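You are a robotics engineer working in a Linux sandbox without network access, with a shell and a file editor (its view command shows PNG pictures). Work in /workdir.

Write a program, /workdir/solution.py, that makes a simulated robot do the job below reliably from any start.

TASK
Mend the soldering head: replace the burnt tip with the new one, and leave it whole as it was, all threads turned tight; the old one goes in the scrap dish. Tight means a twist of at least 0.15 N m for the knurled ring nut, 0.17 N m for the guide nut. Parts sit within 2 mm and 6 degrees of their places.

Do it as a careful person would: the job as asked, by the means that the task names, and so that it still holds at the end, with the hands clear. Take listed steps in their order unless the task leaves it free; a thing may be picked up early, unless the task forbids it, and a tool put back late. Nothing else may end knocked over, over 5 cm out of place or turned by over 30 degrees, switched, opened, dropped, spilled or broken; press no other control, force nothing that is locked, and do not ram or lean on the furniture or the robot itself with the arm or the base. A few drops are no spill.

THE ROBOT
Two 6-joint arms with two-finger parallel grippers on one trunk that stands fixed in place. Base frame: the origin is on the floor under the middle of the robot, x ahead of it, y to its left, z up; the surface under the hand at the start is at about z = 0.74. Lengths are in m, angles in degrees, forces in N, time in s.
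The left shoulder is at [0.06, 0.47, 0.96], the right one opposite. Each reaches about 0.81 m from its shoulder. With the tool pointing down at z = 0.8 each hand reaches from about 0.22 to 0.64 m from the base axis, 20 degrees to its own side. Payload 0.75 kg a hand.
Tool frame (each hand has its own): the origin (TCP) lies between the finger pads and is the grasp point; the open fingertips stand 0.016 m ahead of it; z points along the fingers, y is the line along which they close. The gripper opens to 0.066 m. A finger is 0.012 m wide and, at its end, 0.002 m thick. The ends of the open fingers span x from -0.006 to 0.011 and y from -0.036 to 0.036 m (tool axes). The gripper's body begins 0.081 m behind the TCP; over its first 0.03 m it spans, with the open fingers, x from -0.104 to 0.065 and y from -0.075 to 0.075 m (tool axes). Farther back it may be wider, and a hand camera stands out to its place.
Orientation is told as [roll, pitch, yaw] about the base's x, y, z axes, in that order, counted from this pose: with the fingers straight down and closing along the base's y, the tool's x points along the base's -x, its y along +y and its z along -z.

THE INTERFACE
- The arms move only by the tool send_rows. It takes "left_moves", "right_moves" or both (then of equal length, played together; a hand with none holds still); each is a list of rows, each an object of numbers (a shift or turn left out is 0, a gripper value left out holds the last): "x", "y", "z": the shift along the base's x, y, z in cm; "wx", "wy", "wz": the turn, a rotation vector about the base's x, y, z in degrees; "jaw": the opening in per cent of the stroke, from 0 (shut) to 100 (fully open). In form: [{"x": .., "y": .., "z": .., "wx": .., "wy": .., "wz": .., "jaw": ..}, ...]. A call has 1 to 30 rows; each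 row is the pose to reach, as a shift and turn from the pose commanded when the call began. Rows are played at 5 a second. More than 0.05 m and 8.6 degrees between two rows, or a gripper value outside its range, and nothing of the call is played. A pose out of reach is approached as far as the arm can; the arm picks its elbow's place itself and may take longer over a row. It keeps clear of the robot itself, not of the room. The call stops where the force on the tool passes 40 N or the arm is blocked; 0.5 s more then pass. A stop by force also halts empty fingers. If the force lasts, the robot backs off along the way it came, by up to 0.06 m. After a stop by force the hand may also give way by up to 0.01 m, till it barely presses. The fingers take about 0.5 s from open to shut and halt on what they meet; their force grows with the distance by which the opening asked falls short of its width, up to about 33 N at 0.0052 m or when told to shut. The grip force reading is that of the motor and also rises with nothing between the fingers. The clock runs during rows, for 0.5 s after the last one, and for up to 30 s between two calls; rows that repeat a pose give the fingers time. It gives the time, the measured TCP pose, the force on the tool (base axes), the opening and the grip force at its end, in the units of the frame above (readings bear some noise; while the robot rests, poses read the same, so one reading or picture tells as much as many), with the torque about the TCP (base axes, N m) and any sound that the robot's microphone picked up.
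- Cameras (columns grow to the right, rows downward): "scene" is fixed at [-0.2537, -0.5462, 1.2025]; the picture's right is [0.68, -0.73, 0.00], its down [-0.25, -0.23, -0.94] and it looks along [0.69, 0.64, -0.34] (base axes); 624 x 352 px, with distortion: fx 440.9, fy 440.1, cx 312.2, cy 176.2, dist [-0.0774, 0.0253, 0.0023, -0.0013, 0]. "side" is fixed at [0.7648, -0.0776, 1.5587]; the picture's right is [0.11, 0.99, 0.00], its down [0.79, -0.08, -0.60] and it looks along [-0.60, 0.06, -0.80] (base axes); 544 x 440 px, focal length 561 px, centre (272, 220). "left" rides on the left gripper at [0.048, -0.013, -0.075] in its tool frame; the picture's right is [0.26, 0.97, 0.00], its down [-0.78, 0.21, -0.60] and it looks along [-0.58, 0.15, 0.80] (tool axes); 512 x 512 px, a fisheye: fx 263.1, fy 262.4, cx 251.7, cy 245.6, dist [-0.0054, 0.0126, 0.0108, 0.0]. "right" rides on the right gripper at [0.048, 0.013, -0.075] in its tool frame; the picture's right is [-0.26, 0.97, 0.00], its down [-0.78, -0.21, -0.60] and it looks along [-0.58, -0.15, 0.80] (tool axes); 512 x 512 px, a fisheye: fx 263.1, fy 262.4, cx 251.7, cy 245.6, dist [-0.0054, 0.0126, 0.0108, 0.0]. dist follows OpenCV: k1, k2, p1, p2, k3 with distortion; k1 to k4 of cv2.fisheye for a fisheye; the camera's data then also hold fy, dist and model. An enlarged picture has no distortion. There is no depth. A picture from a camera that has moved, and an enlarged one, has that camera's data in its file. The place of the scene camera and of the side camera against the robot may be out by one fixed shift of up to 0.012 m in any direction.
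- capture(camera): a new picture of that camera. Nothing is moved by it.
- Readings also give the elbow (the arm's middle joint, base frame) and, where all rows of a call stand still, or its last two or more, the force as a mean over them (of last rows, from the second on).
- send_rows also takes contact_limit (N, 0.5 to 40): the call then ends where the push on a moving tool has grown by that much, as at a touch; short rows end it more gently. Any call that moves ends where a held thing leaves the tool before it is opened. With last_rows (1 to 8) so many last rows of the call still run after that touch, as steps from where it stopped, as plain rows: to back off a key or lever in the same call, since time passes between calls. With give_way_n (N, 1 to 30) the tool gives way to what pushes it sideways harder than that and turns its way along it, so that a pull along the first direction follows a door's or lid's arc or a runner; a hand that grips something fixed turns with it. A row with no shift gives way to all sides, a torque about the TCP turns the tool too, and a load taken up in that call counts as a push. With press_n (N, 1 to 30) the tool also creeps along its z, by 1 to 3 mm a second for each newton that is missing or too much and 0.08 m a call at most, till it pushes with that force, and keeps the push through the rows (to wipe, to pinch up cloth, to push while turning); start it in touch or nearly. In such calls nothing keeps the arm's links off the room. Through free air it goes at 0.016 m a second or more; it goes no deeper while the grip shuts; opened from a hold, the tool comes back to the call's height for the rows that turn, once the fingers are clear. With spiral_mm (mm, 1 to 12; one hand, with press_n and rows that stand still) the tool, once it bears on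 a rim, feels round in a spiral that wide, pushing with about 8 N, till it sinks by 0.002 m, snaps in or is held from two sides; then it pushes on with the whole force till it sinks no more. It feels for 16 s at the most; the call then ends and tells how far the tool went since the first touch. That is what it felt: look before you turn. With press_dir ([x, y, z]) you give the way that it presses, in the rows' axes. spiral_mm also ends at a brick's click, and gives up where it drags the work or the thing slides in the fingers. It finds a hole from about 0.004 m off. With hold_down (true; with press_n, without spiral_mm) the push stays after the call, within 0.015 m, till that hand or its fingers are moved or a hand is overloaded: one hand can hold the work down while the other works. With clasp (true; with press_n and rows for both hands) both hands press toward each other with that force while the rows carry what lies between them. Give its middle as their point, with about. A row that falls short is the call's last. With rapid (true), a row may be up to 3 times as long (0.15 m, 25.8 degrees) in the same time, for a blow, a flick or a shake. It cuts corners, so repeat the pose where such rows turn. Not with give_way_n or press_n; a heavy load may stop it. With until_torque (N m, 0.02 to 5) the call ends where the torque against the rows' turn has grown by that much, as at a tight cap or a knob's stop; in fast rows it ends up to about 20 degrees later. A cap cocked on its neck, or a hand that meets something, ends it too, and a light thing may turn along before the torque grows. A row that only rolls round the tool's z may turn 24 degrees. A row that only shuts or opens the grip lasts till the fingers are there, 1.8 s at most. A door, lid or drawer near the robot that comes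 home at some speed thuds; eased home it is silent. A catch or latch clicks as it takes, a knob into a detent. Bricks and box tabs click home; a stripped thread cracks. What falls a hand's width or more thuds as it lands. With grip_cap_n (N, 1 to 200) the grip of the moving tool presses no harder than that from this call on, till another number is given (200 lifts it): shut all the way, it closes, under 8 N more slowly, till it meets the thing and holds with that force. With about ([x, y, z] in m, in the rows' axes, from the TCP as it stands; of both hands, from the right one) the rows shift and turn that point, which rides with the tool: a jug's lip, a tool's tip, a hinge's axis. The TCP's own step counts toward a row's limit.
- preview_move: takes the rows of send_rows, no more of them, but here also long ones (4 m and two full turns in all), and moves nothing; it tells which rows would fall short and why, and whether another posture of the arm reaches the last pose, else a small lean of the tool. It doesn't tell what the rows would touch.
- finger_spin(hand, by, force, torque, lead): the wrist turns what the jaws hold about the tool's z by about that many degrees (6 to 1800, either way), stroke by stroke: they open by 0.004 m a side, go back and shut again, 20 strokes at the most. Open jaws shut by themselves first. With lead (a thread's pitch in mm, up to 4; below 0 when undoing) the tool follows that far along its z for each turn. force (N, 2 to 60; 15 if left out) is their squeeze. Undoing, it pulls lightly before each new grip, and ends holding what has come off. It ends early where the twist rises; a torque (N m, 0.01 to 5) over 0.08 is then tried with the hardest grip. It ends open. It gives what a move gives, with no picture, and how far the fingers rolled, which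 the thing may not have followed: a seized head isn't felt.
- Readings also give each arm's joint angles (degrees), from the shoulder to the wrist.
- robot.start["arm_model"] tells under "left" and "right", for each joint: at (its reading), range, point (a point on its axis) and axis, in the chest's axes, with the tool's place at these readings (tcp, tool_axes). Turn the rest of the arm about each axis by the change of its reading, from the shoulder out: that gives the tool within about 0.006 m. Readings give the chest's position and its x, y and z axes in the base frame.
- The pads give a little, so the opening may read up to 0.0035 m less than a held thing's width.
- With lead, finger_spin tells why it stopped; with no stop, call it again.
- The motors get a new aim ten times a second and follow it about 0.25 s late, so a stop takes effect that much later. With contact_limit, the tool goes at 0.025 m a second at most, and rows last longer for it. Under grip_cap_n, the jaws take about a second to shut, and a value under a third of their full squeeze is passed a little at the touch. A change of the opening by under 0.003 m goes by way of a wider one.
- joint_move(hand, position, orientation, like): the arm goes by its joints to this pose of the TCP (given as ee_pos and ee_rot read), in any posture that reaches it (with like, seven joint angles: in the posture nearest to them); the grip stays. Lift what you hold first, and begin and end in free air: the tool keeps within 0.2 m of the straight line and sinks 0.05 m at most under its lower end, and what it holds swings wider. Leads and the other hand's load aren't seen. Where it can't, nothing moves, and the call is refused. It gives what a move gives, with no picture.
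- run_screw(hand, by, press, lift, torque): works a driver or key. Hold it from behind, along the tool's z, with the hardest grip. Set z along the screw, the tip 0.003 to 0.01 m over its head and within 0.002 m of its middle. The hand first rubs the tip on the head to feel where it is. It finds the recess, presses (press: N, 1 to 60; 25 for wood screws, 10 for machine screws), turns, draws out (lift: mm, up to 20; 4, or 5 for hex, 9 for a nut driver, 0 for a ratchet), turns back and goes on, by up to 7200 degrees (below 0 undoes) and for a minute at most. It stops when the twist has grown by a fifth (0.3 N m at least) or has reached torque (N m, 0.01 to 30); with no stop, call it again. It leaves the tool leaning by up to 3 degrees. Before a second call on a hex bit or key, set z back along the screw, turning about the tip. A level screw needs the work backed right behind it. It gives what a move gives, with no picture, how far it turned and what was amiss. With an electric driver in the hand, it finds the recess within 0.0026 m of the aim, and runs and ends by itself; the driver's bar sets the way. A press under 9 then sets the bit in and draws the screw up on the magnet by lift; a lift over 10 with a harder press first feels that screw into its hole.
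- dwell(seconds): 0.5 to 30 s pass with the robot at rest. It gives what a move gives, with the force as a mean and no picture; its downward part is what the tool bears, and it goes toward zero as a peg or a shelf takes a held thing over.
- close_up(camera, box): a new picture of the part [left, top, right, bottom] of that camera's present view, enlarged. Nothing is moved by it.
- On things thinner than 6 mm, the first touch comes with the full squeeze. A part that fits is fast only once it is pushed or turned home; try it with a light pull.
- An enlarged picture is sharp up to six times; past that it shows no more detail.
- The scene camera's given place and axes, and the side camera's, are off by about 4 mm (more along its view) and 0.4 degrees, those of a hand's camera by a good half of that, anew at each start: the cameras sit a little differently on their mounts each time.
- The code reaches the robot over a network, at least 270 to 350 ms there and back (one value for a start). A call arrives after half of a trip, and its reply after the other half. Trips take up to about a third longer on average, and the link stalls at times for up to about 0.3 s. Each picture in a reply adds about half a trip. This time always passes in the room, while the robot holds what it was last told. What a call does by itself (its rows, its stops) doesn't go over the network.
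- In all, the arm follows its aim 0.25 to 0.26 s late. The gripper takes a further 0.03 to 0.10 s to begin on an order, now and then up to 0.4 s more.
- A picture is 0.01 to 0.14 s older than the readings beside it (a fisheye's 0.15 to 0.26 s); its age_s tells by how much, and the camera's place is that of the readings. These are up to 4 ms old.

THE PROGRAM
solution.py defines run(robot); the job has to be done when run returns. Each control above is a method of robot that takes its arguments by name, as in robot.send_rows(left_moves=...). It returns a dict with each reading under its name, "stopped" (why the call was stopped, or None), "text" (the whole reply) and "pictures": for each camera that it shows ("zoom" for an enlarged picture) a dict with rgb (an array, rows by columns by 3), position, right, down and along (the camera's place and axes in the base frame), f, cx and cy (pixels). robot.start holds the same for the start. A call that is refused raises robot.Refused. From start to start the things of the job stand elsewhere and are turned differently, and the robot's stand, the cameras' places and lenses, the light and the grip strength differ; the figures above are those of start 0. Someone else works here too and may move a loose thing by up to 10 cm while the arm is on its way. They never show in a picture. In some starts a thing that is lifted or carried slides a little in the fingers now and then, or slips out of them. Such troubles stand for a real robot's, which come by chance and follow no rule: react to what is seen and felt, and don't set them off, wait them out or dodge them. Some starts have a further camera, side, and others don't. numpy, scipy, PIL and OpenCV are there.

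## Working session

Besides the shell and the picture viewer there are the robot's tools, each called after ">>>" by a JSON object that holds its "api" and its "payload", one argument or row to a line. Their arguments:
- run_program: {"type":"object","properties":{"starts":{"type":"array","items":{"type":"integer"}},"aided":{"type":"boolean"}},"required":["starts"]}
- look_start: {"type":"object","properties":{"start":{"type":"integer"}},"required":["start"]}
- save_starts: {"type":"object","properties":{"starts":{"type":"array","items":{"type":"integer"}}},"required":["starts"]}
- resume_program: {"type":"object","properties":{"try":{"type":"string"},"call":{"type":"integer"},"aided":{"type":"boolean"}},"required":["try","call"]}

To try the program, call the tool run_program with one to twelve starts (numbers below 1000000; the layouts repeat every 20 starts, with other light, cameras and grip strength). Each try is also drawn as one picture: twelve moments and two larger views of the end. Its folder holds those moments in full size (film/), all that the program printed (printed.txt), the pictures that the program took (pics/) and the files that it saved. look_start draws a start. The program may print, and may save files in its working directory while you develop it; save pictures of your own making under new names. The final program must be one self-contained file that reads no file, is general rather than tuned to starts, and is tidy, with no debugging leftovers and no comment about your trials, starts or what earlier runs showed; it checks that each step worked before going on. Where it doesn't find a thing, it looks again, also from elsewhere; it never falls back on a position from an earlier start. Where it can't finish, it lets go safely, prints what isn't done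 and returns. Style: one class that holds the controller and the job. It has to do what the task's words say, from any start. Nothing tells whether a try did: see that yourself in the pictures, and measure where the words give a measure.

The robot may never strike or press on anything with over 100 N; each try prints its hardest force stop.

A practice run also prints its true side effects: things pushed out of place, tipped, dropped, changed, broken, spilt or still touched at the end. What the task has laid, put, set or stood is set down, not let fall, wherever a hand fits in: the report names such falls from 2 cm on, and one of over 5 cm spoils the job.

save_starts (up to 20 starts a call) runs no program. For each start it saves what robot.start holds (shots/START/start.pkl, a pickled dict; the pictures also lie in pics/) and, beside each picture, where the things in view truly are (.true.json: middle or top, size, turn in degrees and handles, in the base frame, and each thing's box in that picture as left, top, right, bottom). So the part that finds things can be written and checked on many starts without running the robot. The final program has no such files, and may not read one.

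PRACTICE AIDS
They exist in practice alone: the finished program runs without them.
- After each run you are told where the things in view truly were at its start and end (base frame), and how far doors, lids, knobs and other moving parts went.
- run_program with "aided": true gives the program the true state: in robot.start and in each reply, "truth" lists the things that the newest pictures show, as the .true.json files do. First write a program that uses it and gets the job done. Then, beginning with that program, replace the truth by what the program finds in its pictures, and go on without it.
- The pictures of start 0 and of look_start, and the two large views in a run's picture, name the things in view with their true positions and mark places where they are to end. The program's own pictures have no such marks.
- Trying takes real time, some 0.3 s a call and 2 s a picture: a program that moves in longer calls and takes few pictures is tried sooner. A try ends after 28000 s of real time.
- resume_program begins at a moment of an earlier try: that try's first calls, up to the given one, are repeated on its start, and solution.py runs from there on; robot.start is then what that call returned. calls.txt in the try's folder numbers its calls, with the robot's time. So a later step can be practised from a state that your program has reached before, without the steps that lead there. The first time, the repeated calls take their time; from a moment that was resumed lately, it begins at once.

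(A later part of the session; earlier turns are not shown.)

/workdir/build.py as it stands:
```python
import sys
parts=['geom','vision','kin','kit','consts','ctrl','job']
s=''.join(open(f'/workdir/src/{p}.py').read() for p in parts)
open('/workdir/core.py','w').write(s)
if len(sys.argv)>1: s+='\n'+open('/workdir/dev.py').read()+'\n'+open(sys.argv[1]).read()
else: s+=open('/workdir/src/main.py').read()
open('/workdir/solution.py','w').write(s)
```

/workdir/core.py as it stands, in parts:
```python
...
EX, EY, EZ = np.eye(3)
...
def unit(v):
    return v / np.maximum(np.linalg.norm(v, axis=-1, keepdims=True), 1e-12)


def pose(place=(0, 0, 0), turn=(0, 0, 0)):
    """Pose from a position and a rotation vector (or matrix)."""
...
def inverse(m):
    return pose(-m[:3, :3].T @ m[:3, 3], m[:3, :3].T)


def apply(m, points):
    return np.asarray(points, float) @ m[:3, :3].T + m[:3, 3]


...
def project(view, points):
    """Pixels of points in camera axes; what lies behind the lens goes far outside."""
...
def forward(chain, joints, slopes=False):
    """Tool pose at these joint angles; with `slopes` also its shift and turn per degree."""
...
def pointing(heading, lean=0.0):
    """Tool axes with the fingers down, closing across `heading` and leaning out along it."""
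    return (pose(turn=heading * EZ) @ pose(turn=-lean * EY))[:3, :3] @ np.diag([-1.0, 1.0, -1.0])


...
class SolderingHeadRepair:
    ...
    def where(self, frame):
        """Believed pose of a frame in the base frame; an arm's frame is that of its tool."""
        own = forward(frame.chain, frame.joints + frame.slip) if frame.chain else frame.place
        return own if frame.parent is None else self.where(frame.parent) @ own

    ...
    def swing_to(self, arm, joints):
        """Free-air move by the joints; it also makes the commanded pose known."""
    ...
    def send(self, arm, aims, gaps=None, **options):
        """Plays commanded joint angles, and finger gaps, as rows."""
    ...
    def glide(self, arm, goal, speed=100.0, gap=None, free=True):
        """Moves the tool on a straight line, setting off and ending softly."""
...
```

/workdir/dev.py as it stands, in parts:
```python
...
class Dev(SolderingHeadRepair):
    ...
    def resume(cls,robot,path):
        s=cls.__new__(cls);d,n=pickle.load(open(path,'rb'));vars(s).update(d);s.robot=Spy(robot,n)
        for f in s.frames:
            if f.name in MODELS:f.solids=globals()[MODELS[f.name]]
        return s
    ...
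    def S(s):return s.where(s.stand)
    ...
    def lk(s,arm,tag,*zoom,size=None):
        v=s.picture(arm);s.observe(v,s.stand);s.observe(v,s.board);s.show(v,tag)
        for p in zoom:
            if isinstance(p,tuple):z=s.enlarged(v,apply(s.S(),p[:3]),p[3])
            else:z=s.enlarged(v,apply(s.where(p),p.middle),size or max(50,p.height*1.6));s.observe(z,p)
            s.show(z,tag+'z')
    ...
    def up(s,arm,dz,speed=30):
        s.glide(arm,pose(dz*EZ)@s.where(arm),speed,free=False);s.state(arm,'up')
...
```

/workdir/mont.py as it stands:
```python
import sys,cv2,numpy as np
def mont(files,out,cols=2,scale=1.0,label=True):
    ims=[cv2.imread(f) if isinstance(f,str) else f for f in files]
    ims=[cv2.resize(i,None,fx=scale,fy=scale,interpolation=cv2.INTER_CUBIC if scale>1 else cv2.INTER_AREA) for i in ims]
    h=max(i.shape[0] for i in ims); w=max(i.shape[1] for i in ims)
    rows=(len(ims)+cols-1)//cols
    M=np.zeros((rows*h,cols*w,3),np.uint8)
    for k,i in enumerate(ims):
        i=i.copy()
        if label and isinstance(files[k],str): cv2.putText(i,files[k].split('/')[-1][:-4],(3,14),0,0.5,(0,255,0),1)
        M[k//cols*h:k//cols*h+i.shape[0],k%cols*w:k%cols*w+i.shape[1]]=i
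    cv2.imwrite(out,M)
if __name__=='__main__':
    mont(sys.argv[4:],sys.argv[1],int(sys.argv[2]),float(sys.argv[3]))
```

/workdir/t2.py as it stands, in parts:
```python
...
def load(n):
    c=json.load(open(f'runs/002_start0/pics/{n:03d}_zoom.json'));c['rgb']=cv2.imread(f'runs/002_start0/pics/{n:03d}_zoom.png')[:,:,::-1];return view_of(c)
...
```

View /workdir/v/a.png

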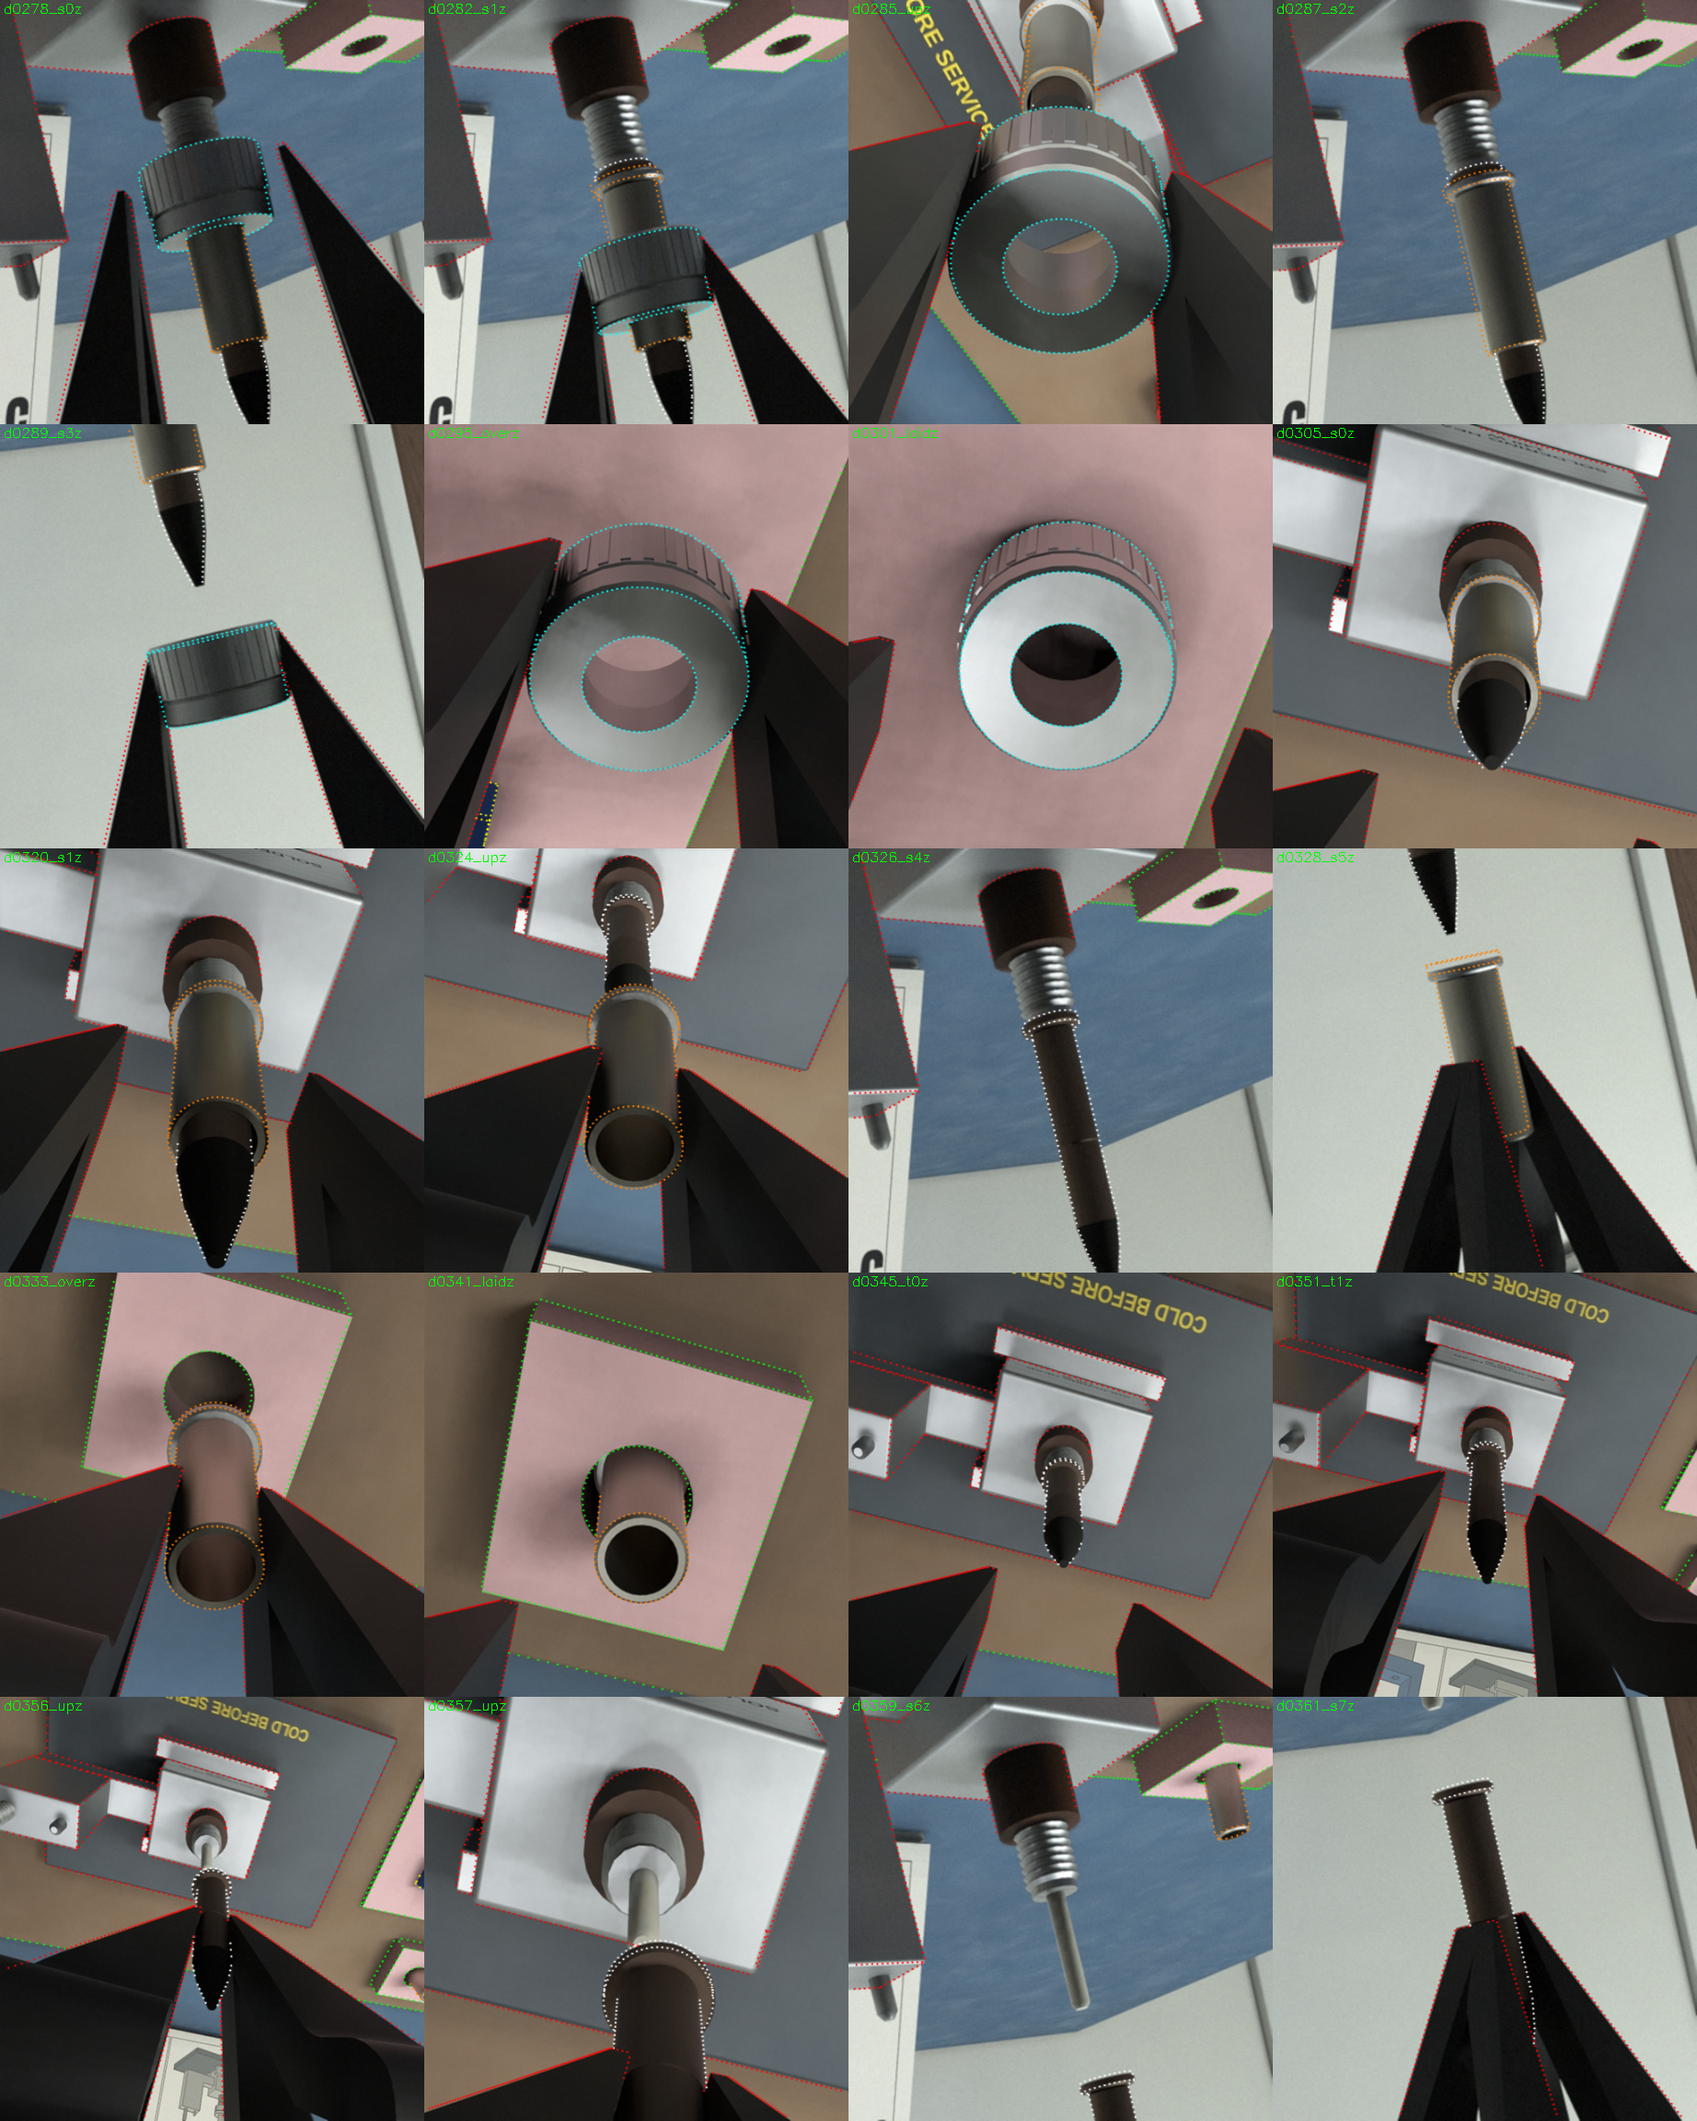

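```bash
cd /workdir && cat > exp10.py <<'EOF'
def run(robot):
    s=Dev.resume(robot,'/workdir/runs/018_start2/state_end.pkl');L,R=s.arms
    log=[];rng=np.random.default_rng(1)
    s.up(L,40,100)
    s.glide(L,s.S()@pose((0,0,980),pointing(-130,0)),100);s.glide(L,s.S()@pose((-20,-20,975),pointing(-130,55)),100)
    s.lk(R,'under',tuple(apply(inverse(s.S())@s.where(s.old_tip),(0,0,0)))+(30,))
    s.glide(L,s.S()@pose((0,0,980),pointing(-130,0)),100)
    s.glide(R,s.S()@pose((-90,-220,1000),pointing(40,30)),200);s.swing_to(R,np.array([10,0,90,0,90,10.]))
    amp=np.array([0.5,1.3,0.9,0.6,0.6,0.6])
    for pl in [(0,0,980),(60,-60,960),(-40,200,900)]:
        s.glide(L,s.S()@pose((pl[0],pl[1],980),pointing(0)),200);s.glide(L,s.S()@pose(pl,pointing(0)),200)
        a0=L.aim.copy();s.swing_to(L,a0);per=np.array([17,29,23,13,19,11.])
        for k in range(60):
            a=a0+amp*np.sin(2*np.pi*k/per);s.send(L,[a]*3)
            log.append(dict(pl=pl,aim=a,q=L.joints,raw=np.array(s.robot.last['left_joint angles']),F=L.force,M=L.torque,pos=s.robot.last['left_ee_pos'],rot=s.robot.last['left_ee_rot']))
    pickle.dump((L.chain,log),open('log.pkl','wb'));print(s.robot.last['text'])
EOF
python build.py exp10.py
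```

```text
(no output)
```

>>> {"api": "resume_program", "payload": {
  "try": "018_start2",
  "call": 362,
  "aided": true
}}

```text
start 2: the program crashed; ended at 942 s after 73 calls; force stops 0; side effects: head burnt is still touched; picture: runs/019_start2/film.png
truly, at the start (base frame, m): new tip middle [0.4, -0.09, 0.778], turned -90.0 degrees; tip sleeve middle [0.35, 0.09, 0.852], turned -90.0 degrees; wire guide middle [0.35, 0.048, 0.878], turned -90.0 degrees; knurled ring nut middle [0.35, 0.09, 0.833], turned -90.0 degrees; guide nut middle [0.35, 0.02, 0.865], turned -90.0 degrees; burnt tip middle [0.35, 0.09, 0.862], turned -90.0 degrees; scrap dish top [0.33, -0.123, 0.752], turned 86.0 degrees; service stand middle [0.35, 0.09, 0.809], turned -90.0 degrees; brown kit board middle [0.35, 0.07, 0.751], turned -90.0 degrees; scrap dish middle [0.33, -0.123, 0.758], turned 86.0 degrees; soldering head leaflet middle [0.613, -0.011, 0.873], turned -93.0 degrees
truly, at the end (base frame, m): new tip middle [0.4, -0.09, 0.778], turned -90.0 degrees; tip sleeve middle [0.422, 0.255, 0.766], turned -89.0 degrees; wire guide middle [0.354, 0.266, 0.781], turned -91.0 degrees; knurled ring nut middle [0.292, 0.284, 0.759], turned 33.0 degrees; guide nut middle [0.291, 0.235, 0.758], turned -149.0 degrees; burnt tip middle [0.339, 0.084, 0.969], turned -91.0 degrees; scrap dish top [0.33, -0.123, 0.752], turned 87.0 degrees; service stand middle [0.345, 0.087, 0.809], turned -92.0 degrees; brown kit board middle [0.35, 0.07, 0.751], turned -90.0 degrees; scrap dish middle [0.33, -0.123, 0.758], turned 87.0 degrees; soldering head leaflet middle [0.613, -0.011, 0.873], turned -93.0 degrees
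 363 up         tcp [ -2.41  -1.99 954.57] z [-0.19  0.28] hd -2.7 gap 7.5 F [ 0.4 -0.5 -2. ] M [-0.01  0.06  0.  ] g 32.8
Traceback (most recent call last):
  File "solution.py", line 847, in run
    s.glide(L,s.S()@pose((pl[0],pl[1],980),pointing(0)),200);s.glide(L,s.S()@pose(pl,pointing(0)),200)
    ~~~~~~~^^^^^^^^^^^^^^^^^^^^^^^^^^^^^^^^^^^^^^^^^^^^^^^^^
  File "solution.py", line 660, in glide
    raise Trouble(f"the {arm.name} hand cannot reach {np.round(goal[:3, 3])}")
<run_path>.Trouble: the left hand cannot reach [404.  21. 979.]
```

```bash
cd /workdir && sed -i 's/(60,-60,960)/(30,-30,960)/; s/^    pickle.dump((L.chain,log).*/        pickle.dump((L.chain,log),open("log.pkl","wb"))\n    print(s.robot.last["text"])/' exp10.py && python build.py exp10.py && ls runs/019_start2/*.png
```

```text
runs/019_start2/d0367_under.png
runs/019_start2/d0368_underz.png
runs/019_start2/film.png
```

>>> {"api": "resume_program", "payload": {
  "try": "018_start2",
  "call": 362,
  "aided": true
}}

```text
start 2: the program ran to its end; ended at 1137 s after 199 calls; force stops 0; side effects: head burnt is still touched; picture: runs/020_start2/film.png
truly, at the start (base frame, m): new tip middle [0.4, -0.09, 0.778], turned -90.0 degrees; tip sleeve middle [0.35, 0.09, 0.852], turned -90.0 degrees; wire guide middle [0.35, 0.048, 0.878], turned -90.0 degrees; knurled ring nut middle [0.35, 0.09, 0.833], turned -90.0 degrees; guide nut middle [0.35, 0.02, 0.865], turned -90.0 degrees; burnt tip middle [0.35, 0.09, 0.862], turned -90.0 degrees; scrap dish top [0.33, -0.123, 0.752], turned 86.0 degrees; service stand middle [0.35, 0.09, 0.809], turned -90.0 degrees; brown kit board middle [0.35, 0.07, 0.751], turned -90.0 degrees; scrap dish middle [0.33, -0.123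, 0.758], turned 86.0 degrees; soldering head leaflet middle [0.613, -0.011, 0.873], turned -93.0 degrees
truly, at the end (base frame, m): new tip middle [0.4, -0.09, 0.778], turned -90.0 degrees; tip sleeve middle [0.422, 0.255, 0.766], turned -89.0 degrees; wire guide middle [0.354, 0.266, 0.781], turned -91.0 degrees; knurled ring nut middle [0.292, 0.284, 0.759], turned 33.0 degrees; guide nut middle [0.291, 0.235, 0.758], turned -149.0 degrees; burnt tip middle [0.311, 0.286, 0.889], turned -90.0 degrees; scrap dish top [0.33, -0.123, 0.752], turned 87.0 degrees; service stand middle [0.345, 0.087, 0.809], turned -92.0 degrees; brown kit board middle [0.35, 0.07, 0.751], turned -90.0 degrees; scrap dish middle [0.33, -0.123, 0.758], turned 87.0 degrees; soldering head leaflet middle [0.613, -0.011, 0.873], turned -93.0 degrees
 363 up         tcp [ -2.41  -1.99 954.57] z [-0.19  0.28] hd -2.7 gap 7.5 F [ 0.4 -0.5 -2. ] M [-0.01  0.06  0.  ] g 32.8
t: 1137.2
left_ee_pos: [0.3142, 0.2911, 0.903]
left_ee_rot: [-0.2, 2.4, -2.3]
left_contact_force: [-3.5, 2.2, -1.3]
left_mean force: [-3.62, 2.65, -0.7]
left_wrist_torque: [-0.14, -0.15, 0.0]
left_finger_gap: 0.0075
left_gripper_force: 33.4
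left_joint angles: [34.2, 0.4, 0.0, 121.1, 1.7, 60.4, 31.1]
left_elbow: [0.1111, 0.435, 1.2599]
right_ee_pos: [0.4138, -0.4071, 1.0543]
right_ee_rot: [-0.3, 1.0, -0.1]
right_contact_force: [0.4, 0.8, -1.5]
right_mean force: [-0.07, 0.1, 0.14]
right_wrist_torque: [0.03, 0.03, 0.02]
right_finger_gap: 0.066
right_gripper_force: 0.1
right_joint angles: [10.1, 0.7, 0.0, 90.3, -0.1, 90.1, 10.1]
right_elbow: [0.122, -0.4591, 1.259]
left joints allow a turn about the tool's z of: [200.0, -140.0]
chest position: [-0.0001, 0.0002, 0.9599]
chest axes: [[1.0, 0.0, 0.0], [0.0, 1.0, 0.0], [0.0, 0.0, 1.0]]
```

```bash
cd /workdir && cat > t10.py <<'EOF'
exec(open('/workdir/core.py').read())
import pickle
np.set_printoptions(linewidth=200,suppress=True,precision=2)
chain,log=pickle.load(open('runs/020_start2/log.pkl','rb'))
W,H=560,200
im=np.full((H*6,W*3,3),255,np.uint8);im2=im.copy()
for c in range(3):
    l=log[60*c:60*c+60]
    aim=np.array([e['aim'] for e in l]);q=np.array([e['q'] for e in l]);raw=np.array([e['raw'][chain.moving] for e in l])
    tau=[]
    for e in l:
        _,J=forward(chain,e['q'],True);J=J.copy();J[:3]*=57.3/1000
        tau.append(-J.T@np.r_[e['F'],e['M']])
    tau=np.array(tau)
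    print('q-raw mean',(q-raw).mean(0),'sd',(q-raw).std(0))
    for j in range(6):
        x=aim[:,j]-raw[:,j];k=np.polyfit(x,tau[:,j],1);print(c,j,'kp %.3f centre %.2f resid(deg) %.2f  tau range %.2f %.2f'%(k[0],-k[1]/k[0],np.std(tau[:,j]-np.polyval(k,x))/k[0],tau[:,j].min(),tau[:,j].max()),'q',raw[0,j])
        m=aim[:,j].mean();cen=-k[1]/k[0]
        for y,col in((aim[:,j]-m,(0,0,0)),(raw[:,j]-m+cen,(0,0,255)),(q[:,j]-m+cen,(255,160,160)),(raw[:,j]-m+cen+tau[:,j]/k[0],(0,160,0))):
            p=np.c_[c*W+5+np.arange(60)*9,j*H+H/2-y*(65 if j==1 else 85)].astype(np.int32);cv2.polylines(im,[p],False,col,1,cv2.LINE_AA)
cv2.imwrite('v/a.png',im)
EOF
OMP_NUM_THREADS=1 python t10.py; python mont.py v/b.png 2 1 runs/020_start2/d036*.png
```

```text
q-raw mean [ 0.    0.04 -0.09 -0.    0.04  0.  ] sd [0.03 0.05 0.06 0.04 0.05 0.04]
0 0 kp 0.072 centre 0.31 resid(deg) 3.14  tau range -0.59 0.49 q 52.0
0 1 kp 0.268 centre 0.07 resid(deg) 1.61  tau range -1.32 0.68 q 25.4
0 2 kp 2.360 centre -0.59 resid(deg) 0.44  tau range -2.12 2.42 q 69.7
0 3 kp 0.219 centre 0.06 resid(deg) 0.44  tau range -0.31 0.24 q 1.7
0 4 kp -0.600 centre 0.31 resid(deg) -1.58  tau range -1.61 1.75 q 87.3
0 5 kp 0.012 centre 0.20 resid(deg) 1.92  tau range -0.06 0.05 q 48.7
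q-raw mean [ 0.01  0.05 -0.11 -0.01  0.05 -0.  ] sd [0.03 0.05 0.08 0.05 0.07 0.05]
1 0 kp 0.339 centre 0.07 resid(deg) 0.67  tau range -0.69 0.58 q 51.4
1 1 kp 0.021 centre 15.85 resid(deg) 24.19  tau range -1.31 0.79 q 35.5
1 2 kp 0.438 centre -0.79 resid(deg) 3.25  tau range -2.51 2.50 q 56.2
1 3 kp 0.145 centre 0.02 resid(deg) 0.72  tau range -0.35 0.25 q 1.8
1 4 kp 1.534 centre -0.06 resid(deg) 0.73  tau range -1.58 2.20 q 90.6
1 5 kp 0.017 centre -0.20 resid(deg) 1.31  tau range -0.04 0.06 q 47.8
q-raw mean [ 0.02  0.02 -0.05  0.    0.04  0.01] sd [0.04 0.04 0.04 0.04 0.05 0.05]
2 0 kp 0.254 centre 0.01 resid(deg) 0.70  tau range -0.46 0.48 q 33.8
2 1 kp 0.411 centre -0.16 resid(deg) 0.76  tau range -1.07 0.59 q 0.5
2 2 kp 2.658 centre -0.48 resid(deg) 0.21  tau range -1.64 1.79 q 121.6
2 3 kp 0.238 centre 0.01 resid(deg) 0.44  tau range -0.23 0.20 q 1.8
2 4 kp -0.644 centre 0.34 resid(deg) -0.82  tau range -0.78 1.14 q 60.0
2 5 kp -0.023 centre 0.05 resid(deg) -1.33  tau range -0.06 0.06 q 30.6
```

View /workdir/v/a.png

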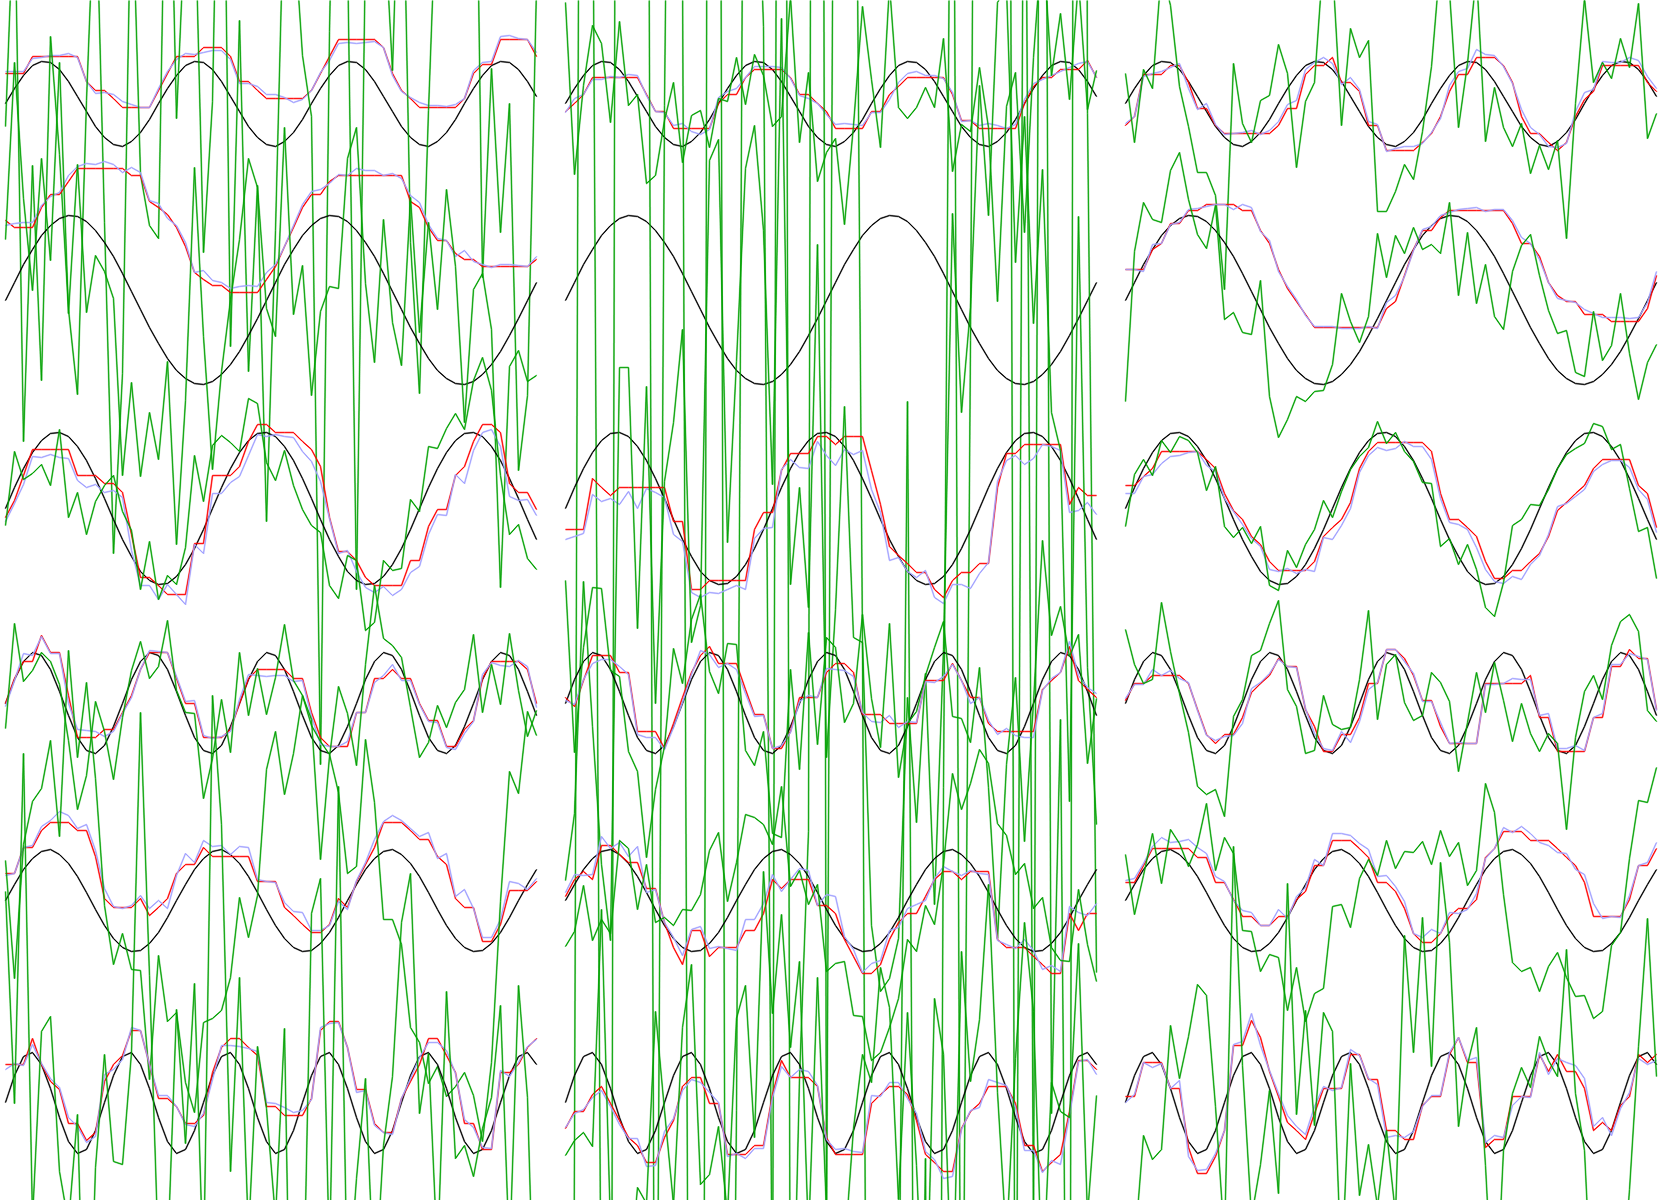

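View /workdir/v/b.png

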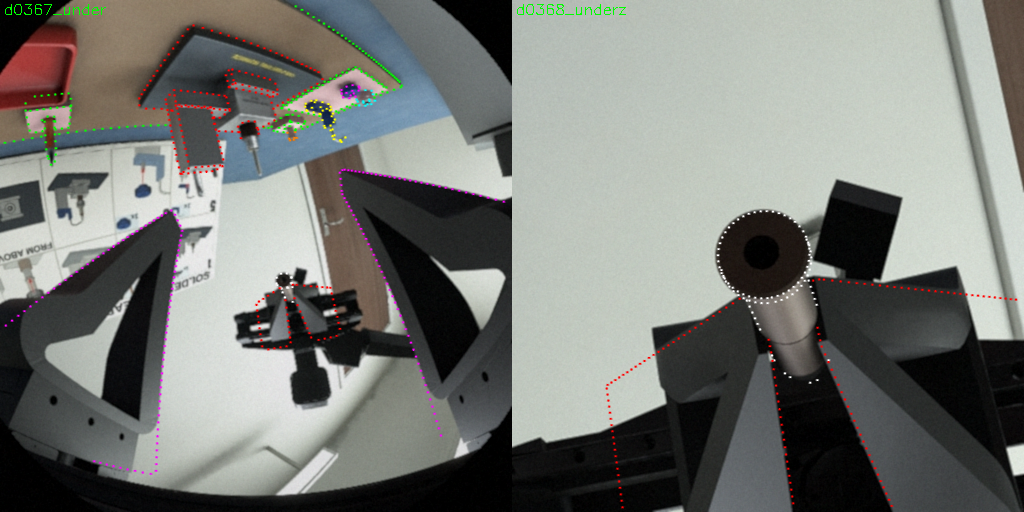

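```bash
cd /workdir && cat > t11.py <<'EOF'
exec(open('/workdir/core.py').read())
import pickle,sys
def load(f):
    d=pickle.load(open(f,'rb'));v=Record(**d['view']);v.rgb=v.rgb.astype(np.float32);v.smooth=cv2.GaussianBlur(v.rgb,(0,0),0.7);v.maps={};return v,d
def ortho(f,frame,c,w,h,ppm=16,gamma=0.6):
    v,d=load(f);P=d['poses'][frame];eye=inverse(P)[:3,3];c=np.array(c,float)
    u=unit(np.cross(EZ,eye-c));xs=(np.arange(w*ppm)+.5)/ppm-w/2;zs=h/2-(np.arange(h*ppm)+.5)/ppm
    pts=c+xs[None,:,None]*u+zs[:,None,None]*EZ
    im=cv2.remap(v.rgb,project(v,apply(P,pts)).astype(np.float32),None,cv2.INTER_CUBIC)
    im=(255*(np.clip(im,0,255)/255)**gamma).astype(np.uint8)[:,:,::-1].copy()
    for z in range(int(c[2]-h/2)+1,int(c[2]+h/2)+1):
        y=int((c[2]+h/2-z)*ppm);cv2.line(im,(0,y),(14 if z%5==0 else 6,y),(0,0,255),1)
        if z%5==0:cv2.putText(im,str(z),(16,y+4),0,0.4,(0,0,255),1)
    for x in range(-int(w/2),int(w/2)+1):
        X=int((x+w/2)*ppm);cv2.line(im,(X,0),(X,14 if x%5==0 else 6),(0,0,255),1)
    return im
if __name__=='__main__':
    r='runs/018_start2/'
    ims=[ortho(r+'v0359_s6z.pkl','stand',(0,0,832),22,62),ortho(r+'v0326_s4z.pkl','stand',(0,0,857),18,62),ortho(r+'v0287_s2z.pkl','stand',(0,0,857),20,62),ortho(r+'v0278_s0z.pkl','stand',(0,0,842),30,62),ortho(r+'v0359_s6z.pkl','stand',(0,-52,857),14,62),ortho(r+'v0328_s5z.pkl','sleeve',(0,0,15),18,62)]
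    cv2.imwrite('v/a.png',np.hstack(ims))
EOF
OMP_NUM_THREADS=1 python t11.py
```

```text
(no output)
```

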